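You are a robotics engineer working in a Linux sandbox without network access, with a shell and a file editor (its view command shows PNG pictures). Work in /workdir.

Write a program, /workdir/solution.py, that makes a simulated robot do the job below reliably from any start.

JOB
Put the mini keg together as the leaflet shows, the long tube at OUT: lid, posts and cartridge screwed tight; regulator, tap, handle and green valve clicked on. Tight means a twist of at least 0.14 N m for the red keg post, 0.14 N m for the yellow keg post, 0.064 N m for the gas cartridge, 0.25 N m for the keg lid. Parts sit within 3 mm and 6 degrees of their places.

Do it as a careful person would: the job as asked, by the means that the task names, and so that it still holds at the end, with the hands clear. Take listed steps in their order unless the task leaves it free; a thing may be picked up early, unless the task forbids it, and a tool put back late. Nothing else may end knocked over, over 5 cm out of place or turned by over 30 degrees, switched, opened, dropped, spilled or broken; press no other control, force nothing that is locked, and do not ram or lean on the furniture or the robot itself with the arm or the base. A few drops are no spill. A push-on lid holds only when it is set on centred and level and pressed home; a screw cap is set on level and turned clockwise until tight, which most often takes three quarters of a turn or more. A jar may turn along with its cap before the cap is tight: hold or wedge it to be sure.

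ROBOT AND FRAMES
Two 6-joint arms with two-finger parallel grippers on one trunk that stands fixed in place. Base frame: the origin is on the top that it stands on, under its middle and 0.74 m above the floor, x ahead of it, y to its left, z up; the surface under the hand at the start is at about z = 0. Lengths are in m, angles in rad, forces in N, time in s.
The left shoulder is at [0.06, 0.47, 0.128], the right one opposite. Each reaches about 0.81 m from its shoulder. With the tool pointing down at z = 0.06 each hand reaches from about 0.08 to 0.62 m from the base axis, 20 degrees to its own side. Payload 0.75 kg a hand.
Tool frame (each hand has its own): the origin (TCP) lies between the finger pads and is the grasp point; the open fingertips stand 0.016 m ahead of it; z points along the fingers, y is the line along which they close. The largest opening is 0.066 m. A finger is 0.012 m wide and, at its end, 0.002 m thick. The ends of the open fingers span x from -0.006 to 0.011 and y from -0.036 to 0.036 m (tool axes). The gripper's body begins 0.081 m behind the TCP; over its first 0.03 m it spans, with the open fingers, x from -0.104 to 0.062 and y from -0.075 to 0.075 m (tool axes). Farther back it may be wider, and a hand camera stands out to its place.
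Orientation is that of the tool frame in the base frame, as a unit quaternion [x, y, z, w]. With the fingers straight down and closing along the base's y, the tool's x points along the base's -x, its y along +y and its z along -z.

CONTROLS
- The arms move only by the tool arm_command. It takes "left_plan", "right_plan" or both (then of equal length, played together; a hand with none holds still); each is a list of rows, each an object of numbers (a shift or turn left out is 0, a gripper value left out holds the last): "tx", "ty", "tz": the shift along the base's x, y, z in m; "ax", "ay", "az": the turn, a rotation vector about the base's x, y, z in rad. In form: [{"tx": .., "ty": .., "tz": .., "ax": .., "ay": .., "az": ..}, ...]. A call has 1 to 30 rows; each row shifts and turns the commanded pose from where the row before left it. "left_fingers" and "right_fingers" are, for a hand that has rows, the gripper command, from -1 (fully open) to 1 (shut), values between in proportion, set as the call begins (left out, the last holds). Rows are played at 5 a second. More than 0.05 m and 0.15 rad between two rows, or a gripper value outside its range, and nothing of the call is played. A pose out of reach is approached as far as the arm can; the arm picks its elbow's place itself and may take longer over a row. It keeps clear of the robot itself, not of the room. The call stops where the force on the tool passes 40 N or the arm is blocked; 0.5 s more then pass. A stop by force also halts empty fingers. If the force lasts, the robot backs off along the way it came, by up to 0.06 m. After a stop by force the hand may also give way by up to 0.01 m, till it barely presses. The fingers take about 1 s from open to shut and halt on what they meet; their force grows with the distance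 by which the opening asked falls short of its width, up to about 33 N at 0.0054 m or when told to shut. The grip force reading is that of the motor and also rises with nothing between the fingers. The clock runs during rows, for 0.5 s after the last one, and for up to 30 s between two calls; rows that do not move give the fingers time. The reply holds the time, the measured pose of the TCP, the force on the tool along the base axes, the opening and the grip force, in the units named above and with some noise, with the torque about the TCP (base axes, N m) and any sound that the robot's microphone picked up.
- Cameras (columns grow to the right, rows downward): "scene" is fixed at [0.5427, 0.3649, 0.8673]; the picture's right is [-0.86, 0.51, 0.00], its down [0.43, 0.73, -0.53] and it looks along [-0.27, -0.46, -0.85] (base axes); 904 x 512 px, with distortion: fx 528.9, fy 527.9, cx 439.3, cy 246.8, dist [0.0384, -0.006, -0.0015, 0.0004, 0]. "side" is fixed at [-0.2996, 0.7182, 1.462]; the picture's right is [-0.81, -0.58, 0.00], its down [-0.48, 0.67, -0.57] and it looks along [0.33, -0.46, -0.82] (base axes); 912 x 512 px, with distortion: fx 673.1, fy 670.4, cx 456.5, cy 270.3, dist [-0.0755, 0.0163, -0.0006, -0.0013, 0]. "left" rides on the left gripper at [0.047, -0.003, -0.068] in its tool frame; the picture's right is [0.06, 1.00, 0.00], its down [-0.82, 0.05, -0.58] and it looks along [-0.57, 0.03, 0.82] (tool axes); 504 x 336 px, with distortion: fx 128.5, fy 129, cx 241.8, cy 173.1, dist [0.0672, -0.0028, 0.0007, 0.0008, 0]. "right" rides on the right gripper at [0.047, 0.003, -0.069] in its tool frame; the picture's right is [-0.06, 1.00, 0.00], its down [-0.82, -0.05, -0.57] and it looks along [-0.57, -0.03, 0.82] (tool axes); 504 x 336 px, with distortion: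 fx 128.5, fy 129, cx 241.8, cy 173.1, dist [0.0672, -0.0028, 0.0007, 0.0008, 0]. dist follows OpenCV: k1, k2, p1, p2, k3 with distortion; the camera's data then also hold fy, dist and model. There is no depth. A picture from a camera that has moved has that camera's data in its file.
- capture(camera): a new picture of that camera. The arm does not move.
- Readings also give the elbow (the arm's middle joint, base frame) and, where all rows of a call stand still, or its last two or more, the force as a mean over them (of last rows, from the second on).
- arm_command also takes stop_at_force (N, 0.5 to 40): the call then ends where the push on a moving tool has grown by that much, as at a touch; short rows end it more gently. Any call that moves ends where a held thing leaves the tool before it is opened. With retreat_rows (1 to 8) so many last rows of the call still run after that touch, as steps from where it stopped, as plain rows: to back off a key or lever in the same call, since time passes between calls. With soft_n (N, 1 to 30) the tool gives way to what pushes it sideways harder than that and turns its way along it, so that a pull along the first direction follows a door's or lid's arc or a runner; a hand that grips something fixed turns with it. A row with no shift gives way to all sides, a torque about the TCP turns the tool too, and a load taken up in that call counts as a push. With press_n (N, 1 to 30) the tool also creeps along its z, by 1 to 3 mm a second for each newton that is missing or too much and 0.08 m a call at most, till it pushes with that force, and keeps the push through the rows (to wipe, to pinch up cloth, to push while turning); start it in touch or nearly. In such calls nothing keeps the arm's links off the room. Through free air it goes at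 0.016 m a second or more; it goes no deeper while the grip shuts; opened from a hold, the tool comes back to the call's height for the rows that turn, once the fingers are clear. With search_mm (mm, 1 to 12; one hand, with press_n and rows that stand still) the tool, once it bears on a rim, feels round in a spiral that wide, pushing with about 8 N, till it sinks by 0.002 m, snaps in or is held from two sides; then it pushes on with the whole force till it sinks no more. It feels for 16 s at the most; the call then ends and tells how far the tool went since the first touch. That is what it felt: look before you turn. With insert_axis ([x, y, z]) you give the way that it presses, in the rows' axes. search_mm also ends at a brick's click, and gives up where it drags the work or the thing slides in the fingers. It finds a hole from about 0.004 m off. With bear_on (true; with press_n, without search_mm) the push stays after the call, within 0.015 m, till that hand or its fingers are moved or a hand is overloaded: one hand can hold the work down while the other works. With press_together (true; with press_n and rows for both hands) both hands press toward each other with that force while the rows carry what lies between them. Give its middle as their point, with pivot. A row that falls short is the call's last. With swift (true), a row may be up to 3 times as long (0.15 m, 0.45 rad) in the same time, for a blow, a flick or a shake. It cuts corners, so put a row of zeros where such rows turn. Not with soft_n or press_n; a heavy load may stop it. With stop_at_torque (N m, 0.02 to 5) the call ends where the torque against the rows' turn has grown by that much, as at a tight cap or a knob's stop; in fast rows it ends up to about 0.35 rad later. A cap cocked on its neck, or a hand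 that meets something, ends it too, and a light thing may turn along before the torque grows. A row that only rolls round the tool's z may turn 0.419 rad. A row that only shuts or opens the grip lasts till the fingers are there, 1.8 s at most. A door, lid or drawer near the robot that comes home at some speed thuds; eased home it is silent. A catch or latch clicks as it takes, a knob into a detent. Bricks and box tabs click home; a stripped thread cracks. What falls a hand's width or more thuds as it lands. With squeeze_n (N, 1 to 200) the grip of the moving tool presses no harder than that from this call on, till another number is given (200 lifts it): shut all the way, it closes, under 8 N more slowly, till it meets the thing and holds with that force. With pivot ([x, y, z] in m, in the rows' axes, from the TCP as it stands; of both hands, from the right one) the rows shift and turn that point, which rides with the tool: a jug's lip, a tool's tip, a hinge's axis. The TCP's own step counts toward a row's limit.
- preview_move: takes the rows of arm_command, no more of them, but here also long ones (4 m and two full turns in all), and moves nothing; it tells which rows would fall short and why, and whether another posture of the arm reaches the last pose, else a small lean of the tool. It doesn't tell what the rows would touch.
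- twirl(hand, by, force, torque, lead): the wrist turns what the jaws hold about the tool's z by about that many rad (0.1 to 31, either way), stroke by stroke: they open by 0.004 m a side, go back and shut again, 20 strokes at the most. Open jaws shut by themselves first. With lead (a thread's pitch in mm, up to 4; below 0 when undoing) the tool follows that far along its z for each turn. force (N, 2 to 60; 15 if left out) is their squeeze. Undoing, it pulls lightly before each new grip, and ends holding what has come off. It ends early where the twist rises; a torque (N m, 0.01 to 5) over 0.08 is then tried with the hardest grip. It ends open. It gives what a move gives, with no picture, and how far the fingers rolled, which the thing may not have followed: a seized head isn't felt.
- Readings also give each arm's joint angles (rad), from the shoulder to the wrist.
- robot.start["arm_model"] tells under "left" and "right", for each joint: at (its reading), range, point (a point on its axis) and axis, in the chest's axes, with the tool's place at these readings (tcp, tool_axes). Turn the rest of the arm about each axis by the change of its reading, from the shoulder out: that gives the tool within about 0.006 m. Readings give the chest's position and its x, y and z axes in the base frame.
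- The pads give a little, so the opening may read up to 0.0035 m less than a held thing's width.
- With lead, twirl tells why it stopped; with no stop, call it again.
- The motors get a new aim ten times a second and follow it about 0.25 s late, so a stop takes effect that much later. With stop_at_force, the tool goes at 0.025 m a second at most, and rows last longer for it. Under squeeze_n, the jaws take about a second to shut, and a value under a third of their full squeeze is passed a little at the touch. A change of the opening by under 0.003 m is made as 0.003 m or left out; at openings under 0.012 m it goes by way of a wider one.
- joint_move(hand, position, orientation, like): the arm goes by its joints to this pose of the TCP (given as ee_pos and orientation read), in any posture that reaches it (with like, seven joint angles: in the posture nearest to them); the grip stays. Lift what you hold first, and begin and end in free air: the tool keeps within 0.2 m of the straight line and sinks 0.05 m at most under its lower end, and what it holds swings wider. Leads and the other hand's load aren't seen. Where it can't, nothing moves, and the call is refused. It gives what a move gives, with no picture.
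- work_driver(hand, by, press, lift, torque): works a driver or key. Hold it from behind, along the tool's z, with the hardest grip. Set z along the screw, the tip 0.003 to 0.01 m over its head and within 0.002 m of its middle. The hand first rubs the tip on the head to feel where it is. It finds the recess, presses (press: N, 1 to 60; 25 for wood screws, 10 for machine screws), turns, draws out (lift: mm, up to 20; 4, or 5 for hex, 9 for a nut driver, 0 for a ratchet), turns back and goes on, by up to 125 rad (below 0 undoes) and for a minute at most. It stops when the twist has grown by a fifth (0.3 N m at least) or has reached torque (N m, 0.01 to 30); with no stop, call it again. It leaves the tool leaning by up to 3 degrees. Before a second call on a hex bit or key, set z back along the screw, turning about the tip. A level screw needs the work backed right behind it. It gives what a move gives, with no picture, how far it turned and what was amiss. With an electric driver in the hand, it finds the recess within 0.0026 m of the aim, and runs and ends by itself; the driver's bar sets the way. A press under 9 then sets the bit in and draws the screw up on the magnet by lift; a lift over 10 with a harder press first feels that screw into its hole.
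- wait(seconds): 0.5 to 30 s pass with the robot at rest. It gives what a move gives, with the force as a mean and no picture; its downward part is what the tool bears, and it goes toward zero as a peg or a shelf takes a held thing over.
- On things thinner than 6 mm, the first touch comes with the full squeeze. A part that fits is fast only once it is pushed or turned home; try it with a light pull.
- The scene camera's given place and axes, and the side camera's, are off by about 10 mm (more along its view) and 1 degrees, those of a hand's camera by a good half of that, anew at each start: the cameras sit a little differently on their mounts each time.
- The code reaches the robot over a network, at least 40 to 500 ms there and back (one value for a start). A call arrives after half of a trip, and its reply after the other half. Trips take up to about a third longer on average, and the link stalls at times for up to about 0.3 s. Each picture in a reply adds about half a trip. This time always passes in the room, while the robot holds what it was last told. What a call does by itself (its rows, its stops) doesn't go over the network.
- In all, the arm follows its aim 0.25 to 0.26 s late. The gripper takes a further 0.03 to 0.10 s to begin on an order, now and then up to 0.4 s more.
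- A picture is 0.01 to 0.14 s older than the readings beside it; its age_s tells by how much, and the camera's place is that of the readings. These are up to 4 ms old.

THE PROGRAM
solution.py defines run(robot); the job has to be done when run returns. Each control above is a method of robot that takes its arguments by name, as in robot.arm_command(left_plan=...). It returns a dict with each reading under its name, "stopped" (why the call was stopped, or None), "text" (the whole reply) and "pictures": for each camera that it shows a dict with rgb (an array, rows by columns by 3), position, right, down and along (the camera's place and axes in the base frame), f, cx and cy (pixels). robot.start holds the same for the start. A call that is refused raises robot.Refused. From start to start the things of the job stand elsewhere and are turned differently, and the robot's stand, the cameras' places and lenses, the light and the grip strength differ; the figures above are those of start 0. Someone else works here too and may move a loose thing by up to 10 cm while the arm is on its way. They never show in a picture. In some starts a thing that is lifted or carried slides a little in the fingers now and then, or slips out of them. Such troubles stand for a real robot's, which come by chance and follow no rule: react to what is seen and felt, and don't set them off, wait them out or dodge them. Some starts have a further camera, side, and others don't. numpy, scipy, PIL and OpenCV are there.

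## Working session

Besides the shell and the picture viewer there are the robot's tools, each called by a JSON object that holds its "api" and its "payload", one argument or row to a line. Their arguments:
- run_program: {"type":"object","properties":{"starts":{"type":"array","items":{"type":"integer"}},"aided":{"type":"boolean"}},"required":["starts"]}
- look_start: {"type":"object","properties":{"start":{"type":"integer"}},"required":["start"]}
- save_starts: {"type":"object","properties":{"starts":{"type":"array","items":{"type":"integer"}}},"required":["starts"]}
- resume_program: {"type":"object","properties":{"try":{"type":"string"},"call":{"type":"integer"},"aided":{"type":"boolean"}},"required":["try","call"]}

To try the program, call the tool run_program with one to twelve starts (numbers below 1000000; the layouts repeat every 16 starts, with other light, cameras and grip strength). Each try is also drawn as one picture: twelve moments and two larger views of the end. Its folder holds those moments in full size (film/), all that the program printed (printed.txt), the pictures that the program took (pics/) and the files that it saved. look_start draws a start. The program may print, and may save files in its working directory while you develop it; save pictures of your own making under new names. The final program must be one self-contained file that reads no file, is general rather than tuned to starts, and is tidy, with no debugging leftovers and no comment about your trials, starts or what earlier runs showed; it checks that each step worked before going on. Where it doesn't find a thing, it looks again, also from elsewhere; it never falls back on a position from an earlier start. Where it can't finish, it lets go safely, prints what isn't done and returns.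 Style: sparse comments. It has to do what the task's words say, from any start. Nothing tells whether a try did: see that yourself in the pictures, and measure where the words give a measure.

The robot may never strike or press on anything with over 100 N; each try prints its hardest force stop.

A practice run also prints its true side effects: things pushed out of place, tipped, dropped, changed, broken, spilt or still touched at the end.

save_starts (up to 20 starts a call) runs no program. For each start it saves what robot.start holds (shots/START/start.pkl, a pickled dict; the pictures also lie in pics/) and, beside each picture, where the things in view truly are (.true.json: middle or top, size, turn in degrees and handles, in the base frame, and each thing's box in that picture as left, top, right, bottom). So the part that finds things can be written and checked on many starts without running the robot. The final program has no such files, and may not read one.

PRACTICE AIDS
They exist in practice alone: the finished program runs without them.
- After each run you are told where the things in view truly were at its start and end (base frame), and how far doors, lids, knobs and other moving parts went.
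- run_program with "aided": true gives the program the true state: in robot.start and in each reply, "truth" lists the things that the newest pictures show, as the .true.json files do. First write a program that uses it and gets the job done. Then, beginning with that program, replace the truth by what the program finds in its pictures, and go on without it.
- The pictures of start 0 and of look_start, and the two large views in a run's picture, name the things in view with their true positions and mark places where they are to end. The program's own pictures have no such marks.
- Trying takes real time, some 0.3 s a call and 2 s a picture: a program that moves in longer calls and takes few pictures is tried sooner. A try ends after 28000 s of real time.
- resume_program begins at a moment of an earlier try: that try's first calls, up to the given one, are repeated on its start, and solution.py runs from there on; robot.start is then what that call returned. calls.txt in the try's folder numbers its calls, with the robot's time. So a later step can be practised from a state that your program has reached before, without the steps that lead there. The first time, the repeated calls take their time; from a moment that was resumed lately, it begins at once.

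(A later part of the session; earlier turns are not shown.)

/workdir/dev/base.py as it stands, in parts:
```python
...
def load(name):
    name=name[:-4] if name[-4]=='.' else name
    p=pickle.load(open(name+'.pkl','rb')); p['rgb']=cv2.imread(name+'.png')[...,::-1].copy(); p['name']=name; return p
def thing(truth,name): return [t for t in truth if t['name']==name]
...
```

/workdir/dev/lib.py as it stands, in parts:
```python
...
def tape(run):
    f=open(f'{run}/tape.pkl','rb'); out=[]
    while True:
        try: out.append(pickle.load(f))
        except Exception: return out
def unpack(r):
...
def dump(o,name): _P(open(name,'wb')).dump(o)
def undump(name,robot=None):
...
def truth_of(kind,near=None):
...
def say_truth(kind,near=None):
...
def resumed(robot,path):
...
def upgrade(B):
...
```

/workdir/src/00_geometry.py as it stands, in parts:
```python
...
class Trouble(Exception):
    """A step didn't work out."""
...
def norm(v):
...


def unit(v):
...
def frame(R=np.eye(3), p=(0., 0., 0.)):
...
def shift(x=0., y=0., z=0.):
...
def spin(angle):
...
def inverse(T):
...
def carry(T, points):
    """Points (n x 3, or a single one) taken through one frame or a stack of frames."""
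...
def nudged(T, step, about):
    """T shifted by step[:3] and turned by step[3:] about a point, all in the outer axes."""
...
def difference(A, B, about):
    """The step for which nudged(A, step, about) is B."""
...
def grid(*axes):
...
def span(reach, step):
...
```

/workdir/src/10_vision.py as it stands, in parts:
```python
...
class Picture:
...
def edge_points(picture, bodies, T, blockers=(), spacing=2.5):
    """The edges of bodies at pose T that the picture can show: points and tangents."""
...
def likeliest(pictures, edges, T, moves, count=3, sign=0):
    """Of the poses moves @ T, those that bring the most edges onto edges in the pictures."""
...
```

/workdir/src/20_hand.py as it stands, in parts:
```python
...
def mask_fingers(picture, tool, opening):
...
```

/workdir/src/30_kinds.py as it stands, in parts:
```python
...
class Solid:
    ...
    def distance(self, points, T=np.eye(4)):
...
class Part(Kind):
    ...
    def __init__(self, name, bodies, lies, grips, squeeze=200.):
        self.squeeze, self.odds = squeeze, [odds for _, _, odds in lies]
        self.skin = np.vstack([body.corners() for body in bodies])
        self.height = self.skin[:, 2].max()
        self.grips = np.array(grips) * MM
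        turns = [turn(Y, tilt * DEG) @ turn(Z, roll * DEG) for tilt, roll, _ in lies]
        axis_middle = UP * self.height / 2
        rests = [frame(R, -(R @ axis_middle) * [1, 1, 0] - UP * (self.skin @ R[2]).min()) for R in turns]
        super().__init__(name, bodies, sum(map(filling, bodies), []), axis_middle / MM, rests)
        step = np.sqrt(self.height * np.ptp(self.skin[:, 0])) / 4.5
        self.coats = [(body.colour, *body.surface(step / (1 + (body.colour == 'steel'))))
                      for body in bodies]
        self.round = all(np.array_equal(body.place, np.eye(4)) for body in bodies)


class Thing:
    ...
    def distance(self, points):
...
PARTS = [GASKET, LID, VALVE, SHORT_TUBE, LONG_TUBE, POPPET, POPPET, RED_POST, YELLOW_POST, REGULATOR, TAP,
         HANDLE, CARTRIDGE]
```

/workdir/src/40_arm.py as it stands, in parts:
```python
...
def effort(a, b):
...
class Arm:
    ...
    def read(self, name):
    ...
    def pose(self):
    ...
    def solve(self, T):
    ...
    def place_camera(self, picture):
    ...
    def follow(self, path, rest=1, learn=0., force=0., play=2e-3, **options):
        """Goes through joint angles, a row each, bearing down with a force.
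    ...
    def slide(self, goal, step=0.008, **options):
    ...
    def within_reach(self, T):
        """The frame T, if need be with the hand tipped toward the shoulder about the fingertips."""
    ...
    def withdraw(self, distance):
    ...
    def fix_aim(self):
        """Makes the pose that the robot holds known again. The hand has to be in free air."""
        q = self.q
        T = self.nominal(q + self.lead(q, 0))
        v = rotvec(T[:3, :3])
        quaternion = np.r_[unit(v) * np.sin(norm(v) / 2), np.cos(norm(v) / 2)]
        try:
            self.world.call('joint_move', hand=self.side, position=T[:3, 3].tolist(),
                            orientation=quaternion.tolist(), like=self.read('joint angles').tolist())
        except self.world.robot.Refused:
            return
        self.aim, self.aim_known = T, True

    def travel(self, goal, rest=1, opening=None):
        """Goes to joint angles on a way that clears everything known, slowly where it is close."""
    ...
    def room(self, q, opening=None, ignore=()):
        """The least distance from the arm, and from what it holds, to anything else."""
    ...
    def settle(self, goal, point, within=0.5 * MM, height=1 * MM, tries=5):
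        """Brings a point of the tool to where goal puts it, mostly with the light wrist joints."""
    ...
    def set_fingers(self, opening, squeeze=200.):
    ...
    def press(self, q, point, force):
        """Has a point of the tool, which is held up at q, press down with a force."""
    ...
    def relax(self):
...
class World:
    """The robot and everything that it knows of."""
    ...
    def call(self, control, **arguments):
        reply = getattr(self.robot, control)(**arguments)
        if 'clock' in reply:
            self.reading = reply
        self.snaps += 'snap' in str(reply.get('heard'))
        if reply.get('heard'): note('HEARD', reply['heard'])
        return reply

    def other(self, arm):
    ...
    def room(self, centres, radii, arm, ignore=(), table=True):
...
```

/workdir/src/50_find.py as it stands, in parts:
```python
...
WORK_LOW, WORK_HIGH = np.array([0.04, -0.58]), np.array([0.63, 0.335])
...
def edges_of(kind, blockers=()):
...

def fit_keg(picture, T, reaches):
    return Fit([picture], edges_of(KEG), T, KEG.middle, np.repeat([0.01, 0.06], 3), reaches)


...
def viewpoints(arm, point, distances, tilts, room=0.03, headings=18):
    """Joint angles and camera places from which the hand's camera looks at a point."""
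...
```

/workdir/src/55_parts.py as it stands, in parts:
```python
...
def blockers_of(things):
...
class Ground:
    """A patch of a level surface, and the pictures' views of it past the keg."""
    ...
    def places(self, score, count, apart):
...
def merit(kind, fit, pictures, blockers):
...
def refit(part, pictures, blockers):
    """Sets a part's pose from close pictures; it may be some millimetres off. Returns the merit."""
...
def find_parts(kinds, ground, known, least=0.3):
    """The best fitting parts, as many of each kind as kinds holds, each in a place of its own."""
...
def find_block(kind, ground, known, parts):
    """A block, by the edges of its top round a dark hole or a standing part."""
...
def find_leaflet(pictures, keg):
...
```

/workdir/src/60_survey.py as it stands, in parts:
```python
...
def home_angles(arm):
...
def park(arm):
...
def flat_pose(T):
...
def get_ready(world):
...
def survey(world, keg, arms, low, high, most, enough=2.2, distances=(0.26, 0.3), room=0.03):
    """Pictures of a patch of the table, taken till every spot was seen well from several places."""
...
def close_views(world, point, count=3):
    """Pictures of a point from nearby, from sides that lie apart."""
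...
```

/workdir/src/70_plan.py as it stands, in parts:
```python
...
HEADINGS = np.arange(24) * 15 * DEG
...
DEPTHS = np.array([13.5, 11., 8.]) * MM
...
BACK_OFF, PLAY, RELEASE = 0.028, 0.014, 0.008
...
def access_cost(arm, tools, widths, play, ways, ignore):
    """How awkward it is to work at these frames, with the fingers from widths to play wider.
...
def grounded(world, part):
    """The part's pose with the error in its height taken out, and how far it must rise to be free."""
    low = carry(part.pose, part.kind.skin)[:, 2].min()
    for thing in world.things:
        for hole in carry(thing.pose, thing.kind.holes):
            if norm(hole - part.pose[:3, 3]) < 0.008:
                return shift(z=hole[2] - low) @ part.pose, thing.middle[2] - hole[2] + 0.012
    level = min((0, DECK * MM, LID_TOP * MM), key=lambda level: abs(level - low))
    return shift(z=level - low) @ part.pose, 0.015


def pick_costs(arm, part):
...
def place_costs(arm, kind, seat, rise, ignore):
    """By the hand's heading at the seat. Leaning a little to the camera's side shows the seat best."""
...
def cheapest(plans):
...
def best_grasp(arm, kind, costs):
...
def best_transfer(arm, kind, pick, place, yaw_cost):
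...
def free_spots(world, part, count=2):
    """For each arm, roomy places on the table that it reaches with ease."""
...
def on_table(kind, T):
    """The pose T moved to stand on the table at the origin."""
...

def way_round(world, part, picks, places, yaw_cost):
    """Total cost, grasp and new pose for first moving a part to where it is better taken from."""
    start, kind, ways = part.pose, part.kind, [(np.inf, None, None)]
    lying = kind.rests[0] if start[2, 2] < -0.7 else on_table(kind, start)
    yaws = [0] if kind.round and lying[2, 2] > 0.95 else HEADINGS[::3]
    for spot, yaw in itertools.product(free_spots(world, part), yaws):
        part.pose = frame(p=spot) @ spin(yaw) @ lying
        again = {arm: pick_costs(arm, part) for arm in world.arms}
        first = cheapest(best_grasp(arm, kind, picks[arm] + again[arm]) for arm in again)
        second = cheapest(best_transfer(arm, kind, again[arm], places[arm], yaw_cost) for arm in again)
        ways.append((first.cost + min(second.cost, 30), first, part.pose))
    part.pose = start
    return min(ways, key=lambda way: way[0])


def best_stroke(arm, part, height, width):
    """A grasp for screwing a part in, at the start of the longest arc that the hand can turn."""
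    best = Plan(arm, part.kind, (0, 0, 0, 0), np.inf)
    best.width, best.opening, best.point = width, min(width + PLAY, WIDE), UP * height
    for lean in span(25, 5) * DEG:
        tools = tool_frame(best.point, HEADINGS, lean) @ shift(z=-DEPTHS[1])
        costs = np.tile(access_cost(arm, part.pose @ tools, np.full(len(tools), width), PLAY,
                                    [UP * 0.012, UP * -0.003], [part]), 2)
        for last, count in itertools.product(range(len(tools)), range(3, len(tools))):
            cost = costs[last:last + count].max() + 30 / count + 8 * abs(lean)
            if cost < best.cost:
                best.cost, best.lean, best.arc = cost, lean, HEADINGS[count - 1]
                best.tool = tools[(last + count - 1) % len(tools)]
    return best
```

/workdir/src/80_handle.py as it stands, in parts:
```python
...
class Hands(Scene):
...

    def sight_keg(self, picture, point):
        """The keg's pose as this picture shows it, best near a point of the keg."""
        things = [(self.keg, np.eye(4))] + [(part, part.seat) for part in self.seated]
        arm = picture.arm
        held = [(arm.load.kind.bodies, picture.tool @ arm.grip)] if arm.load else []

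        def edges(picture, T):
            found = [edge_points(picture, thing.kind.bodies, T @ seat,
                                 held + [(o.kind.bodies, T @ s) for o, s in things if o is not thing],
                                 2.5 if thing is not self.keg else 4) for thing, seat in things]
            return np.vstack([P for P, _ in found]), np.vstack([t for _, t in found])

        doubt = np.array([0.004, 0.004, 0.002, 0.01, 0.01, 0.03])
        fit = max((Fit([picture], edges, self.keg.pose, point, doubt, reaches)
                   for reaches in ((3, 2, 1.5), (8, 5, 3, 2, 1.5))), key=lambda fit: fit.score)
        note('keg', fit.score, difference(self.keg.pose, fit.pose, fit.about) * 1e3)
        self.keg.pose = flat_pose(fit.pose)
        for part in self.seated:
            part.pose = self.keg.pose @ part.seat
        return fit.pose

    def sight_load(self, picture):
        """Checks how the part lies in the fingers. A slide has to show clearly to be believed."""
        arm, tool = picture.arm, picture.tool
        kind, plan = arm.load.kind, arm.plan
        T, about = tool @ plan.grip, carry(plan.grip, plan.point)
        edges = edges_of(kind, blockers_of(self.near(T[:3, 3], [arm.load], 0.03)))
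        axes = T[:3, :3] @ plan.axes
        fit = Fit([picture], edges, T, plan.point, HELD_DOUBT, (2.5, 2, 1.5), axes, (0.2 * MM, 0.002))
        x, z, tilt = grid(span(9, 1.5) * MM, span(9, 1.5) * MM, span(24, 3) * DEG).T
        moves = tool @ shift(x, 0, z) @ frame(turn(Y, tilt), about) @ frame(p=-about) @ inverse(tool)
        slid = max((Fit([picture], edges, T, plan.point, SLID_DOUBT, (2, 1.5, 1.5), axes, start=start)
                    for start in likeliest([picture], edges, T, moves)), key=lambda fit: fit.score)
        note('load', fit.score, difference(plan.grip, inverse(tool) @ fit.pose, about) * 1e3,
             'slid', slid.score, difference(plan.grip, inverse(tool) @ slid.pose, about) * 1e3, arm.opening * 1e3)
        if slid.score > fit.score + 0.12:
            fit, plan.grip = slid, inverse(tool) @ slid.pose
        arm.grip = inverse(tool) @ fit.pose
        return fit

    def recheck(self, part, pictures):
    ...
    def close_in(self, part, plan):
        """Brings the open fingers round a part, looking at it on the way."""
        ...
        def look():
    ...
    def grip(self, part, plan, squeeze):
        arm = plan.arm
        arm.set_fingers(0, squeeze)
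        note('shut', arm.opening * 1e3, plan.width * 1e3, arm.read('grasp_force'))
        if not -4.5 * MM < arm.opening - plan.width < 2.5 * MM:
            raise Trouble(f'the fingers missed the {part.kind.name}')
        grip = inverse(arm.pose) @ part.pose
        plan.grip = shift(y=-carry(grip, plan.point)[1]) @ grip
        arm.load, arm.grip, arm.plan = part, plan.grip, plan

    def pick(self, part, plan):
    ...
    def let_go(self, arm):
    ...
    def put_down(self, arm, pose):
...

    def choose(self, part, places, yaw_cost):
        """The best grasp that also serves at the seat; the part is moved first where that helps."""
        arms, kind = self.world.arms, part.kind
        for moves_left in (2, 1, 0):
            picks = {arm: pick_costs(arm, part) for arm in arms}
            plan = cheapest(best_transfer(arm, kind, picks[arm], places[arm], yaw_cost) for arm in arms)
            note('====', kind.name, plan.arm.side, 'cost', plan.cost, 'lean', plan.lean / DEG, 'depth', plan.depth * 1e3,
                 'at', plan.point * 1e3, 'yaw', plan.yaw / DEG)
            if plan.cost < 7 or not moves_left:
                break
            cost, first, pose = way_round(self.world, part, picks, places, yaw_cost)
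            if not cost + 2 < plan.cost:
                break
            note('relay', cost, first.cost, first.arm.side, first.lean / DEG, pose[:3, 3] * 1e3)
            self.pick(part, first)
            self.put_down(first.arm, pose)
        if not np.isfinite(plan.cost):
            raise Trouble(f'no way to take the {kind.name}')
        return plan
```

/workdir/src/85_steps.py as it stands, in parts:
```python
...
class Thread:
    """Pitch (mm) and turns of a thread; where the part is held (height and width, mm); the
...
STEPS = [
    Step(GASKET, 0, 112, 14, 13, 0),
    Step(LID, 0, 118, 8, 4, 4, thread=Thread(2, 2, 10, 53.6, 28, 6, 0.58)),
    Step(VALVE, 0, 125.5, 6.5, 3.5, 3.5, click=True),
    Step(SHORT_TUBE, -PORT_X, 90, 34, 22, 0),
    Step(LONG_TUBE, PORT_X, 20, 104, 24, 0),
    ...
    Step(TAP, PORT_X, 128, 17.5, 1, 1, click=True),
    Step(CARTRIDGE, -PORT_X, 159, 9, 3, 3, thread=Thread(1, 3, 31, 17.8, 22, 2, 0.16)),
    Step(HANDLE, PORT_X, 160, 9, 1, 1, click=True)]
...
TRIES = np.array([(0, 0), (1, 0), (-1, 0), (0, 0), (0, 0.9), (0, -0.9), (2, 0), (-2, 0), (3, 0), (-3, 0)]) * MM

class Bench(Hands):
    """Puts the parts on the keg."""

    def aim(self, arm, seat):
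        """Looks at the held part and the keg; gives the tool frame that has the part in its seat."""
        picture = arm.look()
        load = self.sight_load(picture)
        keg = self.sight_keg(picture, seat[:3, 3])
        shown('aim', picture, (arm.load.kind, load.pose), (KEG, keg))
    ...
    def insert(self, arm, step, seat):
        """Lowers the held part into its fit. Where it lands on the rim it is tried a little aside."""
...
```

```bash
cd /workdir; cp -r src tmp/src_036; python - <<'E'
import re
def sub(f,a,b,n=1):
    s=open(f).read(); assert a in s,(f,a); open(f,'w').write(s.replace(a,b,n))
f='src/70_plan.py'
s=open(f).read()
a=s.index('def way_round'); b=s.index('def best_stroke')
s=s[:a]+'''def table_poses(world, part, lying):
    """Free places to stand a part on, and to lay it in the way of one pose."""
    kind = part.kind
    rests = [np.eye(4)] * (kind.stands or lying[2, 2] > 0.95) + [on_table(kind, lying)] * (lying[2, 2] < 0.95)
    return [frame(p=spot) @ spin(yaw) @ rest for spot in free_spots(world, part) for rest in rests
            for yaw in ([0] if kind.round and rest[2, 2] > 0.95 else HEADINGS[::3])]


def way_round(world, part, picks, places, yaw_cost):
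    """Total cost, grasp and new pose for first moving a part to where it is better taken from."""
    start, kind, ways = part.pose, part.kind, [(np.inf, None, None)]
    for part.pose in table_poses(world, part, kind.rests[0] if start[2, 2] < -0.7 else start):
        again = {arm: pick_costs(arm, part) for arm in world.arms}
        first = cheapest(best_grasp(arm, kind, picks[arm] + again[arm]) for arm in again)
        second = cheapest(best_transfer(arm, kind, again[arm], places[arm], yaw_cost) for arm in again)
        ways.append((first.cost + min(second.cost, 40), first, part.pose))
    part.pose = start
    return min(ways, key=lambda way: way[0])


'''+s[b:]
open(f,'w').write(s)
sub('src/30_kinds.py',"        self.round = all(np.array_equal(body.place, np.eye(4)) for body in bodies)\n",
"        self.round = all(np.array_equal(body.place, np.eye(4)) for body in bodies)\n        self.stands = self.height < 4 * norm(self.skin[self.skin[:, 2] < MM]).max()\n")
E
cat tmp/p3.py | head -40; python - <<'E'
import sys; sys.path.insert(0,'/workdir/dev')
from lib import *
for k in dict.fromkeys(PARTS): print(k.name,k.stands,k.round)
E
```

```text
import sys; sys.path.insert(0,'/workdir/dev')
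from lib import *
SE=[(GASKET,0,125,0,5),(LID,0,120,0,15),(VALVE,0,128,0,15),(SHORT_TUBE,-58,90,24,16),(LONG_TUBE,58,20,24,90),(POPPET,-58,120,0,15),(POPPET,58,120,0,15),(RED_POST,-58,118,0,35),(YELLOW_POST,58,118,0,35),(REGULATOR,-58,133,0,25),(TAP,58,133,0,25),(CARTRIDGE,-58,165,0,15),(HANDLE,58,164,0,15)]
C=undump('tmp/close.pkl')
for s in sys.argv[1:]:
    S=undump(f'runs/027_start{s}/close.pkl'); w=S['w']; keg=S['keg']; t0=time.time(); out=[]
    w.things=[t for t in w.things if not isinstance(t.kind,Part)]
    parts=[Thing(d['kind'],d['pose']) for d in C if d['s']==s and d['pose'] is not None]; w.things+=parts
    for kind,x,z,lift,rise in SE:
        p=[p for p in parts if p.kind is kind]
        if not p: out.append(kind.name+' MISSING'); continue
        p=p[0]; parts.remove(p); seat=keg.pose@shift(x*MM,0,z*MM)
        yc=np.where(HEADINGS==0,0,0 if kind.round else 3.)
        picks={a:pick_costs(a,p) for a in w.arms}; places={a:place_costs(a,kind,shift(z=lift*MM)@seat,rise*MM,[p]) for a in w.arms}
        b=cheapest(best_transfer(a,kind,picks[a],places[a],yc) for a in w.arms)
        out.append(f'{kind.name[:4]} {b.arm.side[0]}{b.cost:.1f} b{b.lean/DEG:.0f} h{b.point[2]*1e3:.0f}'+('' if kind.round else f' y{b.yaw/DEG:.0f}'))
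        if b.cost>7:
            t1=time.time(); c,f,M=way_round(w,p,picks,places,yc); out[-1]+=f' RELAY {c:.1f}'+(f' {f.cost:.1f} w{f.width*1e3:.0f} {time.time()-t1:.0f}s' if f else '')
        p.pose=seat
    print(s,round(time.time()-t0),' | '.join(out),flush=True)
gasket True True
lid True True
green valve False True
short tube False True
long tube False True
poppet False True
red post True True
yellow post True True
regulator True False
tap True False
handle False True
cartridge False True
```

```bash
cd /workdir; cat > src/65_scene.py <<'E'
# ---------------------------------------------------------------- keeping track of things

SURE, POSSIBLE = 0.4, 0.28
KEG_DOUBT = np.array([0.004, 0.004, 0.002, 0.01, 0.01, 0.03])


def note(*words):
    pass


def shown(name, picture, *fits):
    pass


class Scene:
    """Where the keg, the parts and everything around them are."""

    def __init__(self, world):
        self.world, self.seated = world, []
        self.keg, unknown = get_ready(world)
        pictures = survey(world, self.keg, world.arms, WORK_LOW, WORK_HIGH, 10)
        world.things.append(Thing(LEAFLET, find_leaflet(pictures, self.keg).pose))
        world.things.remove(unknown)
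        ground = Ground(pictures, WORK_LOW, WORK_HIGH, keg=self.keg)
        parts = find_parts([kind for kind in PARTS if kind is not POPPET], ground, world.things, 0.2)
        for kind in BLOCKS:
            world.things += filter(None, [find_block(kind, ground, world.things, parts)])
        world.things += parts
        world.things += find_parts([POPPET, POPPET], ground, world.things, 0.2)
        for part in sorted(self.loose(), key=lambda part: part.middle[1]):
            self.look_near(part.kind, part.middle, part)

    def loose(self, kind=None):
        return [thing for thing in self.world.things if isinstance(thing.kind, Part)
                and thing not in self.seated and kind in (None, thing.kind)]

    def near(self, point, without=(), reach=0.15):
        return [t for t in self.world.things if t not in without and t.distance(point) < reach]

    def keg_edges(self, picture, T):
        things, arm = [(KEG, T)] + [(part.kind, T @ part.seat) for part in self.seated], picture.arm
        blockers = [(kind.bodies, pose) for kind, pose in things]
        blockers += [(arm.load.kind.bodies, picture.tool @ arm.grip)] if arm.load else []
        found = [edge_points(picture, kind.bodies, pose, blockers[:k] + blockers[k + 1:], 2.5 if k else 4)
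                 for k, (kind, pose) in enumerate(things)]
        return np.vstack([P for P, _ in found]), np.vstack([t for _, t in found])

    def sight_keg(self, pictures, point=KEG.middle, reach=0.02):
        """The keg's pose as the pictures show it, best near a point of the keg."""
        T = self.keg.pose
        fits = [Fit(pictures, self.keg_edges, T, point, KEG_DOUBT, reaches)
                for reaches in ((3, 2, 1.5), (8, 5, 3, 2, 1.5))]
        fit = max(fits, key=lambda fit: fit.score)
        if fit.score < 0.45:
            moves = frame(p=grid(span(reach, 0.002), span(reach, 0.002), [0]))
            T = likeliest(pictures, functools.partial(rim_of_keg, spacing=6), T, moves)[0]
            for start in likeliest(pictures, self.keg_edges, T, T @ spin(span(45, 1) * DEG) @ inverse(T), 1):
                moved = Fit(pictures, self.keg_edges, start, point, KEG_DOUBT, (3, 2, 1.5))
                fit = moved if moved.score > fit.score + 0.03 else fit
        note('keg', fit.score, fit.count, difference(self.keg.pose, fit.pose, fit.about) * 1e3)
        if fit.score < 0.22:
            raise Trouble('the keg is not where it was')
        self.keg.pose = flat_pose(fit.pose)
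        for part in self.seated:
            part.pose = self.keg.pose @ part.seat
        return fit.pose

    def find_keg(self, arm):
        """Looks down on the whole keg, which may have been moved."""
        q, _ = viewpoints(arm, self.keg.middle, (0.18, 0.22), range(-45, 16, 15), 0.025)
        if len(q):
            arm.travel(q[np.argmin(effort(q, arm.q) + 2 * np.abs(q[:, 4] - 1.3))], rest=2)
        self.sight_keg([arm.look()], reach=0.11)

    def spot(self, kind, pictures, place, reach, without=None):
        """The best guess at a part round a place, on the table or on the keg."""
        known = [thing for thing in self.world.things if thing is not without]
        low, high = np.maximum(place[:2] - reach, WORK_LOW - 0.05), np.minimum(place[:2] + reach, WORK_HIGH + 0.05)
        found = find_parts([kind], Ground(pictures, low, high, keg=self.keg), known, POSSIBLE)
        if place[2] > DECK * MM:
            middle = self.keg.middle[:2]
            for level, reach in ((DECK * MM, 0.085), (LID_TOP * MM, 0.03)):
                found += find_parts([kind], Ground(pictures, middle - reach, middle + reach, level), known, POSSIBLE)
        return max(found, key=lambda guess: guess.score, default=None)

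    def look_near(self, kind, place, old=None):
        """Looks closely for a part at or near a place; what it finds replaces old."""
        for _ in range(3):
            pictures = close_views(self.world, place)
            guess = self.spot(kind, pictures, place, 0.04, old)
            if not guess or guess.score < SURE:
                guess = self.spot(kind, pictures, place, 0.14, old)
            if old:
                self.world.things.remove(old)
            if not guess:
                note('look', kind.name, place * 1e3, 'NOTHING')
                return None
            guess.score = refit(guess, pictures, blockers_of(self.near(guess.middle)))
            note('look', kind.name, place * 1e3, guess.score, guess.middle * 1e3, guess.pose[2, 2], guess)
            shown('look', pictures[-1], (kind, guess.pose))
            self.world.things.append(guess)
            if norm((guess.middle - place)[:2]) < 0.035:
                break
            old, place = guess, guess.middle
        return guess

    def search(self, kind):
        """Looks for a part all over the table and on the keg."""
        note('SEARCH', kind.name)
        pictures = survey(self.world, self.keg, self.world.arms, WORK_LOW, WORK_HIGH, 10)
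        ground = Ground(pictures, WORK_LOW, WORK_HIGH, keg=self.keg)
        places = [guess.middle for guess in find_parts([kind] * 3, ground, self.world.things, 0.2)]
        for place in places + [self.keg.middle + 0.01 * UP]:
            part = self.look_near(kind, place)
            if part:
                return part
        raise Trouble(f'the {kind.name} was not found')
E
python - <<'E'
def sub(f,a,b,n=1):
    s=open(f).read(); assert a in s,(f,a); open(f,'w').write(s.replace(a,b,n))
sub('src/50_find.py','def fit_keg(','def rim_of_keg(picture, T, spacing):\n    return edge_points(picture, KEG.bodies[:1], T, spacing=spacing)\n\n\ndef fit_keg(')
s=open('src/80_handle.py').read()
a=s.index('    def sight_keg'); b=s.index('    def sight_load')
open('src/80_handle.py','w').write(s[:a]+s[b:])
E
cat > tmp/k1.py <<'E'
import sys; sys.path.insert(0,'/workdir/dev')
from lib import *
import lib
lib.note=lambda *a:print(*[np.round(x,2) if not isinstance(x,str) else x for x in a])
run=glob.glob('/workdir/runs/036*')[0]; T=tape(run)
S=undump(run+'/state14.pkl',None); w=S['w']; B=upgrade(S['B']); keg=B.keg
B.seated[-1].seat=STEPS[11].seat
T0=keg.pose.copy(); print(T0[:3,3],np.arctan2(T0[1,0],T0[0,0])/DEG)
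for i,(n,k,r) in enumerate(T):
    if n=='capture' and 1100<i+960<1200:
        w.reading=r; arm=[a for a in w.arms if a.side==k['camera']][0]
        p=Picture(unpack(r)['pictures'][arm.side]); p.arm,p.q,p.opening=arm,arm.q,arm.opening; arm.place_camera(p); mask_fingers(p,p.tool,p.opening)
        keg.pose=T0.copy(); t0=time.time(); print(i+960,arm.side,end=' ')
        try: P=B.sight_keg([p],reach=.03); print('   ',(P[:3,3]*1e3).round(1),round(np.arctan2(P[1,0],P[0,0])/DEG,1),round(time.time()-t0,1),[ (t['centre'],t['yaw']) for t in r.get('truth',[]) if t['name']=='mini keg'])
        except Trouble as e: print(e)
E
python tmp/k1.py
```

```text
[ 0.3517 -0.0659  0.    ] -77.39935924312842Traceback (most recent call last):
  File "/workdir/tmp/k1.py", line 12, in <module>
    p=Picture(unpack(r)['pictures'][arm.side]); p.arm,p.q,p.opening=arm,arm.q,arm.opening; arm.place_camera(p); mask_fingers(p,p.tool,p.opening)
                                                                        ^^^^^
  File "/workdir/src/40_arm.py", line 49, in q
    q = self.angles(self.read('joint angles'))
                    ~~~~~~~~~^^^^^^^^^^^^^^^^
  File "/workdir/src/40_arm.py", line 41, in read
    return np.array(self.world.reading[f'{self.side}_{name}'])
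                    ~~~~~~~~~~~~~~~~~~^^^^^^^^^^^^^^^^^^^^^^^
KeyError: 'left_joint angles'
```

```bash
cd /workdir; sed -i "s/^    if n=='capture' and 1100/    if 'clock' in r: w.reading=r\n    if n=='capture' and 1100/; s/        w.reading=r; arm=/        arm=/" tmp/k1.py; python tmp/k1.py
```

```text
[ 0.3517 -0.0659  0.    ] -77.39935924312842
1105 left keg 0.5 487 [  7.7   10.26   1.31   6.54  -5.75 155.18]
    [361.5 -56.1   1.2] -68.5 0.6 [([0.364, -0.053, 0.063], -68.0)]
1117 left keg 0.5 533 [  7.45  10.64   1.32   5.84  -4.13 156.92]
    [361.2 -55.8   1.2] -68.4 0.6 [([0.364, -0.053, 0.063], -68.0)]
1125 right keg 0.47 233 [  6.47  11.33  -0.02   5.75  -1.27 161.11]
    [360.  -55.1  -0.1] -68.2 0.5 [([0.364, -0.053, 0.063], -68.0)]
1128 right keg 0.64 12 [ 7.45 16.4  -0.32  0.07  1.41  0.  ]
    [359.  -49.5  -0.3] -77.4 0.4 [([0.364, -0.053, 0.063], -68.0)]
1130 right keg 0.33 214 [ -1.22   1.94   0.66   5.55   2.24 -29.76]
    [350.2 -63.3   0.6] -79.1 0.5 [([0.364, -0.053, 0.063], -68.0)]
1132 right keg 0.62 14 [ 4.99 14.42  0.5  -1.06  3.39 52.36]
    [357.1 -51.9   0.5] -74.4 0.4 [([0.364, -0.053, 0.063], -68.0)]
1134 right keg 0.52 6 [  6.91  15.12   0.48   0.15   0.53 -52.36]
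    [357.8 -50.4   0.5] -80.4 0.4 [([0.364, -0.053, 0.063], -68.0)]
1136 right keg 0.17 2 [ 8.71  8.45  0.07  0.27 -0.36  0.  ]
the keg is not where it was
1143 right keg 0.37 6 [  5.79  17.28  -0.25   0.35  -0.76 -52.36]
    [356.7 -48.3  -0.3] -80.4 0.4 [([0.364, -0.053, 0.063], -68.0)]
1145 right keg 0.41 387 [  7.18  11.04   0.29  -0.98  -2.08 150.42]
    [360.7 -56.1   0.3] -68.8 0.6 [([0.364, -0.053, 0.063], -68.0)]
1147 right keg 0.42 424 [  7.44  10.81   0.43  -4.48  -2.24 153.52]
    [361.  -56.8   0.5] -68.6 0.6 [([0.364, -0.053, 0.063], -68.0)]
1162 right keg 0.47 424 [  7.38  11.12   0.52  -3.29  -1.96 150.32]
    [360.9 -56.4   0.5] -68.8 0.6 [([0.364, -0.053, 0.063], -68.0)]
1177 right keg 0.47 422 [  7.54  10.57   0.63  -3.96  -2.17 152.12]
    [361.1 -57.    0.6] -68.7 0.6 [([0.364, -0.053, 0.063], -68.0)]
1190 right keg 0.4 423 [  7.27  10.63   0.36  -2.07   2.08 163.99]
    [360.4 -56.8   0.4] -68.0 0.6 [([0.364, -0.053, 0.063], -68.0)]
```

```bash
cd /workdir; python - <<'E'
def sub(f,a,b,n=1):
    s=open(f).read(); assert a in s,(f,a); open(f,'w').write(s.replace(a,b,n))
sub('src/65_scene.py',"        if fit.score < 0.22:\n","        if fit.score < 0.22 or fit.count < 60:\n")
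f='src/70_plan.py'
sub(f,"""    return shift(z=level - low) @ part.pose, 0.015
""","""    return shift(z=(level - low) * (abs(level - low) < 0.01)) @ part.pose, 0.03 if level else 0.015
""")
f='src/80_handle.py'
sub(f,"        if not -4.5 * MM < arm.opening - plan.width < 2.5 * MM:","        if not -5.5 * MM < arm.opening - plan.width < 2.5 * MM:")
sub(f,"        arm.load, arm.grip, arm.plan = part, plan.grip, plan\n","        plan.held, plan.origin = arm.opening, part.pose\n        arm.load, arm.grip, arm.plan = part, plan.grip, plan\n")
sub(f,"""    def choose(self""","""    def set_aside(self, arm):
        part, plan = arm.load, arm.plan
        poses = np.array(table_poses(self.world, part, plan.origin))
        costs = access_cost(arm, poses @ inverse(arm.grip), np.full(len(poses), plan.width), PLAY,
                            [UP * 0.025], [part])
        self.put_down(arm, poses[costs.argmin()] if np.isfinite(costs.min()) else plan.origin)

    def free_hand(self, arm, rise=0.02):
        \"\"\"After a mishap: notes whether the hand has lost its part, and backs it away from things.\"\"\"
        arm.relax()
        part = arm.load
        if part and arm.opening < 2.5 * MM:
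            part.pose, arm.load = arm.pose @ arm.grip, None
            over_keg = norm((part.middle - self.keg.middle)[:2]) < 0.09 and part.middle[2] > DECK * MM / 2
            part.pose = shift(z=over_keg * DECK * MM + 0.01 - part.middle[2]) @ part.pose
        if arm.load:
            arm.slide(arm.within_reach(shift(z=rise) @ arm.pose), rest=2)
        elif arm.room(arm.q) < 0.02:
            arm.set_fingers(min(arm.opening + PLAY, WIDE))
            arm.withdraw(BACK_OFF)

    def choose(self""")
f='src/40_arm.py'
sub(f,"""        try:
            self.world.call('joint_move', hand=self.side, position=T[:3, 3].tolist(),
                            orientation=quaternion.tolist(), like=self.read('joint angles').tolist())
        except self.world.robot.Refused:
            return
""","""        try:
            self.world.call('joint_move', hand=self.side, position=T[:3, 3].tolist(),
                            orientation=quaternion.tolist(), like=self.read('joint angles').tolist())
        except Trouble:
            return
""")
sub(f,"""        reply = getattr(self.robot, control)(**arguments)
""","""        try:
            reply = getattr(self.robot, control)(**arguments)
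        except self.robot.Refused as refusal:
            raise Trouble(f'{control} was refused: {refusal}') from None
""")
s=open('src/85_steps.py').read()
a=s.index('class Bench')
s=s[:a].replace("Thread(1, 3, 31, 17.8, 22, 2, 0.16)","Thread(1, 3, 31, 17.8, 22, 2, 0.15)")+'''SEAT_DOUBT = np.array([0.7 * MM, 0.7 * MM, 1 * MM, 0.03, 0.03, 0.05])
ATTEMPTS = 7


class Bench(Hands):
    """Puts the parts on the keg."""

    def aim(self, arm):
        """Looks at the held part and the keg; gives the tool frame that has the part in its seat."""
        picture, seat = arm.look(), arm.load.seat
        if abs(arm.opening - arm.plan.held) > 3 * MM:
            raise Trouble(f'the {arm.load.kind.name} has slipped')
        load = self.sight_load(picture)
        keg = self.sight_keg([picture], seat[:3, 3])
        shown('aim', picture, (arm.load.kind, load.pose), (KEG, keg))
        return keg @ seat @ inverse(arm.grip)

    def hover(self, arm, step):
        above = shift(z=step.clear + 0.016) @ self.keg.pose @ arm.load.seat @ inverse(arm.grip)
        arm.travel(arm.solve(arm.within_reach(above)), 2)
        arm.slide(shift(z=step.clear + 0.004) @ self.aim(arm), step=0.004, rest=2, learn=0.8)
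        if step.clear > step.mouth:
            home = self.aim(arm)
            arm.settle(shift(z=step.clear + 0.004) @ home, arm.grip[:3, 3], 0.7 * MM, 2 * MM, 3)
            arm.slide(shift(z=step.mouth + 0.004) @ home, step=0.005, rest=2, learn=0.5)

    def insert(self, arm, step):
        """Lowers the held part into its fit. Where it lands on the rim it is tried a little aside."""
        depth, highest, presses = min(step.mouth - step.rest, 0.008), 0., 0
        for ahead, across in TRIES:
            home, foot = self.aim(arm), arm.grip[:3, 3]
            side = unit(home[:3, 1] * [1, 1, 0])
            home = frame(p=np.cross(UP, side) * ahead + side * across) @ home
            miss = arm.settle(shift(z=step.mouth + 0.003) @ home, foot, 0.3 * MM, 1.5 * MM)
            if step.kind is GASKET:
                return arm.slide(shift(z=step.lift) @ home, step=0.003, rest=2)
            arm.slide(shift(z=step.mouth - depth - 0.003) @ home, step=0.003, rest=2)
            height = (carry(arm.pose, foot) - carry(home, foot))[2]
            note('try', ahead * 1e3, across * 1e3, 'settled', miss[:3] * 1e3, 'at', (carry(arm.pose, foot) - carry(home, foot)) * 1e3, 'mouth', step.mouth * 1e3, arm.read('wrist_force'))
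            highest = max(highest, height)
            if height < max(step.mouth, highest) - 0.55 * depth or depth < 0.004:
                if step.lift < step.mouth - depth - 0.003:
                    arm.slide(shift(z=step.lift - 0.002) @ home, step=0.006, rest=2)
                if not step.click or self.click(arm):
                    return arm.relax()
                presses += 1
            arm.slide(shift(z=step.mouth + 0.005) @ home, step=0.005, rest=2)
            if presses > 2:
                break
        raise Trouble(f'the {step.kind.name} does not go in')

    def click(self, arm):
        """Presses harder and harder, and once more after the snap."""
        q = arm.q
        for force in (10, 15, 20, 25, 29, 33):
            snapped = self.world.snaps
            arm.press(q, arm.grip[:3, 3], force)
            note('press', force, arm.read('wrist_force'))
            if snapped:
                break
        arm.relax()
        return self.world.snaps

    def pat(self, arm):
        """Pushes the gasket down round the neck with the tips of the open fingers."""
        down = frame(arm.pose[:3, :3], self.keg.middle + UP * 0.005) @ frame(p=-TIP)
        arm.set_fingers(0.045)
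        arm.slide(shift(z=0.02) @ down, rest=2)
        arm.settle(shift(z=0.02) @ down, TIP, 1 * MM, 2 * MM, 2)
        arm.slide(down, step=0.004, rest=2)
        note('pat', (arm.pose[:3, 3] - down[:3, 3]) * 1e3, arm.read('wrist_force'))
        arm.withdraw(BACK_OFF)

    def sits(self, part, step, pictures):
        """Whether the pictures show a part standing in its seat."""
        kind = part.kind
        T = self.sight_keg(pictures, part.seat[:3, 3]) @ part.seat @ shift(z=step.rest)
        blockers = blockers_of(self.near(T[:3, 3], [part], 0.05))
        fit = Fit(pictures, edges_of(kind, blockers), T, kind.middle, SEAT_DOUBT, (2, 1.5), slack=VIEW_SLACK)
        score = merit(kind, fit, pictures, blockers)
        note('sits', kind.name, score, fit.score, fit.count, difference(T, fit.pose, fit.about) * 1e3)
        shown('sits', pictures[-1], (kind, fit.pose))
        return score > 0.12

    def mark_seated(self, part, height):
        part.seat, part.turns, part.jams = part.seat @ shift(z=height), 0., 0
        part.pose = self.keg.pose @ part.seat
        self.seated.append(part)

    def screw(self, part, step):
        """Turns a part clockwise, stroke by stroke, till the torque shows that it is tight."""
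        thread, facing = step.thread, part.pose[:3, :3]
        plan = cheapest(best_stroke(arm, part, thread.height, thread.width) for arm in self.world.arms)
        if not np.isfinite(plan.cost):
            raise Trouble(f'no way to turn the {part.kind.name}')
        arm = plan.arm
        note('stroke', arm.side, plan.cost, plan.arc / DEG, plan.lean / DEG)
        park(self.world.other(arm))
        self.close_in(part, plan)
        while True:
            start, axis = part.pose @ plan.tool, part.pose[:3, 3]

            def sunk(angle):
                return min(thread.pitch * angle / (2 * np.pi), part.seat[2, 3] - step.seat[2, 3])

            def turned(angles):
                q = arm.solve(np.array([nudged(start, np.r_[0, 0, -sunk(a), 0, 0, -a], axis) for a in angles]))
                if not arm.reaches(q, -0.1).all():
                    raise Trouble('out of reach')
                return q

            self.grip(part, plan, thread.squeeze)
            arm.load = None
            angle, tight = self.stroke(arm, part, plan.arc, thread, turned)
            arm.relax()
            arm.set_fingers(plan.opening)
            if tight:
                break
            if part.turns > thread.turns + 1.5:
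                raise Trouble(f'the {part.kind.name} does not get tight')
            arm.follow(turned(np.linspace(angle, 0, int(angle / 0.14) + 2)), rest=2)
            part.seat = shift(z=-sunk(angle)) @ part.seat
            picture = arm.look()
            self.sight_keg([picture], part.seat[:3, 3])
            part.pose = frame(facing, part.pose[:3, 3])
            self.recheck(part, [picture])
            arm.settle(part.pose @ plan.tool, UP * DEPTHS[1], 0.6 * MM, 1.5 * MM, 3)
        part.seat, part.tight = step.seat, True
        arm.withdraw(BACK_OFF)
        self.find_keg(arm)

    def stroke(self, arm, part, arc, thread, turned):
        """How far the held part was turned, and whether it got tight."""
        angle, opening, log, tight = 0., arm.opening, [], False
        while angle < arc - 0.05 and not tight:
            near_end = part.turns > thread.turns - 0.25
            way = np.linspace(angle, min(angle + (0.25 if near_end else 0.5), arc), 7)
            path = turned(way)
            stopped = arm.follow(path[1:], rest=0, force=thread.push, stop_at_torque=0.75 * thread.tight)
            angle = way[-1]
            if stopped:
                angle = np.interp(arm.q[5], path[:, 5], way)
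                arm.follow(turned(angle + np.arange(1, 5) * 0.03), rest=0, force=thread.push)
                angle += 0.12
            part.turns += (angle - way[0]) / (2 * np.pi)
            slipped, torque = arm.opening < opening - 2.5 * MM, arm.read('torque')[2]
            part.jams += (stopped or slipped) and part.turns > thread.turns
            tight = torque > thread.tight or part.jams > 1
            log.append(f'{"S" * stopped}{"X" * int(slipped)}{torque * 100:.0f}/{arm.read("wrist_force")[2]:.0f}')
            if slipped:
                break
        note('stroke', ' '.join(log), arm.opening * 1e3, 'turns', part.turns, tight)
        return angle, tight

    def take(self, part, step):
        """Picks a part up in a way that serves at its seat; gives the arm."""
        arms, kind = self.world.arms, part.kind
        seat = self.keg.pose @ step.seat @ shift(z=step.lift)
        places = {arm: place_costs(arm, kind, seat, step.clear - step.lift + 0.016, [part]) for arm in arms}
        plan = self.choose(part, places, (HEADINGS != 0) * (0. if kind.round else 15.))
        part.seat = step.seat @ spin(plan.yaw)
        self.pick(part, plan)
        return plan.arm

    def attempt(self, step):
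        if not self.part:
            parts = self.loose(step.kind) or [self.search(step.kind)]
            self.part = max(parts, key=lambda part: part.middle[1])
            self.part.seat = step.seat
        part = self.part
        if part not in self.seated:
            arm = next((arm for arm in self.world.arms if arm.load), None) or self.take(part, step)
            self.hover(arm, step)
            self.insert(arm, step)
            self.let_go(arm)
            if step.kind is GASKET:
                self.pat(arm)
            if not self.sits(part, step, [arm.look()]) and not step.click:
                raise Trouble(f'the {part.kind.name} is not in its seat')
            self.mark_seated(part, 0 if step.click else step.rest)
        if step.thread and not getattr(part, 'tight', False):
            self.screw(part, step)

    def recover(self, step, keep):
        """Frees the hands and looks where the keg and the part now are. keep: go on with a held part."""
        part, arms = self.part, self.world.arms
        seat = self.keg.pose @ step.seat
        for arm in arms:
            if arm.load and step.click and self.world.snaps:
                self.let_go(arm)
            foot = carry(arm.pose, arm.grip[:3, 3]) - seat[:3, 3] if arm.load else np.ones(3)
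            self.free_hand(arm, max(0.02, step.clear + 0.01 - foot[2]) if norm(foot[:2]) < 0.02 else 0.02)
        arm = max(arms, key=lambda arm: effort(arm.q, home_angles(arm)) + 9 * bool(arm.load))
        if arm.load and not (keep and abs(arm.opening - arm.plan.held) < 3 * MM):
            self.set_aside(arm)
        self.find_keg(arm)
        if not part or arm.load or part in self.seated:
            return
        if step.click and self.world.snaps:
            return self.mark_seated(part, 0)
        self.part, seat = None, self.keg.pose @ part.seat
        if norm((part.middle - seat[:3, 3])[:2]) < 0.04 and self.sits(
                part, step, close_views(self.world, carry(seat, UP * part.kind.height))):
            self.part, part.pose = part, self.keg.pose @ part.seat @ shift(z=step.rest)
            if not step.click:
                self.mark_seated(part, step.rest)
        else:
            self.look_near(part.kind, part.middle, part)

    def complete(self, step):
        self.part, self.world.snaps = None, 0
        for failures in range(ATTEMPTS):
            try:
                if failures:
                    self.recover(step, failures % 2)
                return self.attempt(step)
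            except Trouble as trouble:
                note('TROUBLE', trouble)
                if failures == ATTEMPTS - 1:
                    raise
'''
open('src/85_steps.py','w').write(s)
open('src/90_run.py','w').write('''def clear_away(world, bench):
    """Sets down whatever is still held and takes both hands away."""
    for arm in world.arms:
        try:
            if bench:
                bench.free_hand(arm)
            if arm.load:
                bench.set_aside(arm)
            park(arm)
        except Trouble as trouble:
            print(f'The {arm.side} hand could not be cleared: {trouble}')


def run(robot):
    world, bench, left = World(robot), None, list(STEPS)
    try:
        bench = Bench(world)
        while left:
            bench.complete(left[0])
            left.pop(0)
    except Trouble as trouble:
        print(f'Stopped: {trouble}. Not done:', ', '.join(step.kind.name for step in left))
    clear_away(world, bench)
''')
E
cat > dev/wrap.py <<'E'
"""dev entry: the real run() with logging, truth lines and a state saved after each step"""
import sys; sys.path.insert(0,'/workdir/dev')
import lib
from lib import *
Thing.__str__=lambda p:(lambda t:'err '+str(np.round((p.middle-t['centre'])*1e3).astype(int).tolist())+f' tilt {t["tilt"]:.0f}' if t else '')(truth_of(p.kind,p.middle))
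_complete=Bench.complete; _init=Bench.__init__; _recover=Bench.recover; _sits=Bench.sits
def save(B,k): dump(dict(w=B.world,B=B,n=ROBOT[0].n,k=k),f'state{k}.pkl'); note('SAVED',k,'t',float(B.world.reading['clock']))
def complete(B,step):
    _complete(B,step)
    if step.thread: say_truth(step.kind,carry(B.keg.pose,step.seat[:3,3]))
    save(B,STEPS.index(step)+1)
def init(B,w): _init(B,w); save(B,0)
def sits(B,part,step,pictures):
    r=_sits(B,part,step,pictures); say_truth(step.kind,carry(B.keg.pose,step.seat[:3,3])); return r
Bench.complete=complete; Bench.__init__=init; Bench.sits=sits
@guarded
def whole(robot): lib.run(robot)
def rest_of(path,last=13):
    @guarded
    def run(robot):
        S=resumed(robot,glob.glob('/workdir/runs/'+path)[0]); B=S['B']; B.__class__=Bench
        try:
            for step in STEPS[S.get('k',12):last]: B.complete(step)
        except Trouble as e: print('Stopped',e)
        clear_away(B.world,B)
    return run
E
cat > solution.py <<'E'
import sys; sys.path.insert(0,'/workdir/dev')
from wrap import *
@guarded
def run(robot):
    S=resumed(robot,glob.glob('/workdir/runs/036*/state14.pkl')[0]); B=upgrade(S['B']); w=B.world
    B.seated[-1].seat=STEPS[11].seat
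    B.find_keg(w.arms[1])
    B.complete(STEPS[12])
    clear_away(w,B)
E
python -c "import solution"
```

```text
(no output)
```

{"api": "resume_program", "payload": {
  "try": "036_start16",
  "call": 165,
  "aided": true
}}

```text
start 16: the program ran to its end; ended at 312 s after 26 calls; force stops 1, the hardest at 40 N; side effects: none; picture: runs/037_start16/film.png
truly, at the start (base frame, m): mini keg middle [0.326, -0.062, 0.063], turned -90.0 degrees; short dip tube middle [0.519, 0.19, 0.018], turned -118.0 degrees; long dip tube middle [0.419, 0.212, 0.057], turned -100.0 degrees; poppet valve middle [0.361, 0.274, 0.013], turned -21.0 degrees; poppet valve middle [0.138, 0.19, 0.013], turned 131.0 degrees; lid gasket middle [0.328, -0.399, 0.003], turned 13.0 degrees; keg lid middle [0.258, -0.274, 0.007], turned 99.0 degrees; relief valve middle [0.459, -0.069, 0.009], turned 28.0 degrees; red keg post middle [0.312, 0.104, 0.013], turned -96.0 degrees; yellow keg post middle [0.283, -0.195, 0.013], turned 162.0 degrees; gas regulator middle [0.173, 0.004, 0.014], turned 138.0 degrees; tap coupler middle [0.175, -0.092, 0.01], turned -13.0 degrees; tap handle middle [0.356, -0.291, 0.011], turned -148.0 degrees; gas cartridge middle [0.253, 0.101, 0.036], turned -80.0 degrees; cartridge block middle [0.253, 0.101, 0.015], turned -80.0 degrees; tube block middle [0.41, 0.159, 0.011], turned -100.0 degrees
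truly, at the end (base frame, m): mini keg middle [0.326, -0.049, 0.063], turned -95.0 degrees; short dip tube middle [0.519, 0.19, 0.018], turned -118.0 degrees; long dip tube middle [0.419, 0.212, 0.057], turned -100.0 degrees; poppet valve middle [0.361, 0.274, 0.013], turned -21.0 degrees; poppet valve middle [0.138, 0.19, 0.013], turned 131.0 degrees; lid gasket middle [0.326, -0.048, 0.115], turned -42.0 degrees; keg lid middle [0.326, -0.049, 0.126], turned 23.0 degrees; relief valve middle [0.459, -0.069, 0.009], turned 28.0 degrees; red keg post middle [0.312, 0.104, 0.013], turned -96.0 degrees; yellow keg post middle [0.283, -0.195, 0.013], turned 162.0 degrees; gas regulator middle [0.173, 0.004, 0.014], turned 138.0 degrees; tap coupler middle [0.175, -0.092, 0.01], turned -13.0 degrees; tap handle middle [0.356, -0.291, 0.011], turned -148.0 degrees; gas cartridge middle [0.253, 0.101, 0.036], turned -80.0 degrees; keg leaflet middle [0.587, -0.06, 0.133], turned -90.0 degrees; cartridge block middle [0.253, 0.101, 0.015], turned -80.0 degrees
  [stop] 1127 arm_command stopped in row 4 (right hand): the force on the tool passed its limit at 40 N (the readings are from after the stop); the commanded pose is now the measured one
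EXC Trouble('the keg is not where it was')
```

```bash
cd /workdir; head -3 runs/036*/calls.txt; sed -n 1123,1128p runs/036*/calls.txt; wc -l runs/036*/calls.txt
```

```text
1 0.1 s capture
2 0.3 s capture
3 1.2 s joint_move
1123 1580.4 s arm_command
1124 1582.4 s arm_command
1125 1582.4 s capture
1126 1587.0 s arm_command
1127 1589.6 s arm_command
1128 1589.7 s capture
1294 runs/036_start16/calls.txt
```

{"api": "resume_program", "payload": {
  "try": "036_start16",
  "call": 1125,
  "aided": true
}}

```text
start 16: the program ran to its end; ended at 1649 s after 40 calls; force stops 0; side effects: none; picture: runs/038_start16/film.png
truly, at the start (base frame, m): mini keg middle [0.326, -0.062, 0.063], turned -90.0 degrees; short dip tube middle [0.519, 0.19, 0.018], turned -118.0 degrees; long dip tube middle [0.419, 0.212, 0.057], turned -100.0 degrees; poppet valve middle [0.361, 0.274, 0.013], turned -21.0 degrees; poppet valve middle [0.138, 0.19, 0.013], turned 131.0 degrees; lid gasket middle [0.328, -0.399, 0.003], turned 13.0 degrees; keg lid middle [0.258, -0.274, 0.007], turned 99.0 degrees; relief valve middle [0.459, -0.069, 0.009], turned 28.0 degrees; red keg post middle [0.312, 0.104, 0.013], turned -96.0 degrees; yellow keg post middle [0.283, -0.195, 0.013], turned 162.0 degrees; gas regulator middle [0.173, 0.004, 0.014], turned 138.0 degrees; tap coupler middle [0.175, -0.092, 0.01], turned -13.0 degrees; tap handle middle [0.356, -0.291, 0.011], turned -148.0 degrees; gas cartridge middle [0.253, 0.101, 0.036], turned -80.0 degrees; cartridge block middle [0.253, 0.101, 0.015], turned -80.0 degrees; tube block middle [0.41, 0.159, 0.011], turned -100.0 degrees
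truly, at the end (base frame, m): mini keg middle [0.364, -0.053, 0.063], turned -68.0 degrees; lid gasket middle [0.365, -0.053, 0.115], turned -89.0 degrees; keg lid middle [0.364, -0.053, 0.125], turned -153.0 degrees; relief valve middle [0.364, -0.053, 0.136], turned -24.0 degrees; red keg post middle [0.342, 0.001, 0.129], turned 139.0 degrees; yellow keg post middle [0.386, -0.106, 0.129], turned -94.0 degrees; gas regulator middle [0.339, 0.0, 0.152], turned -69.0 degrees; tap coupler middle [0.369, -0.112, 0.149], turned -71.0 degrees; tap handle middle [0.385, -0.106, 0.183], turned -53.0 degrees; gas cartridge middle [0.342, 0.001, 0.191], turned -75.0 degrees; white lead middle [0.329, 0.384, 0.003]; white plug middle [0.309, 0.481, 0.006], turned -180.0 degrees; white plug middle [0.349, 0.481, 0.006], turned -180.0 degrees; red plug middle [0.381, 0.481, 0.007], turned -180.0 degrees; pear brew jar middle [0.432, 0.582, 0.061], turned -90.0 degrees; red lead middle [0.4, 0.384, 0.003]
```

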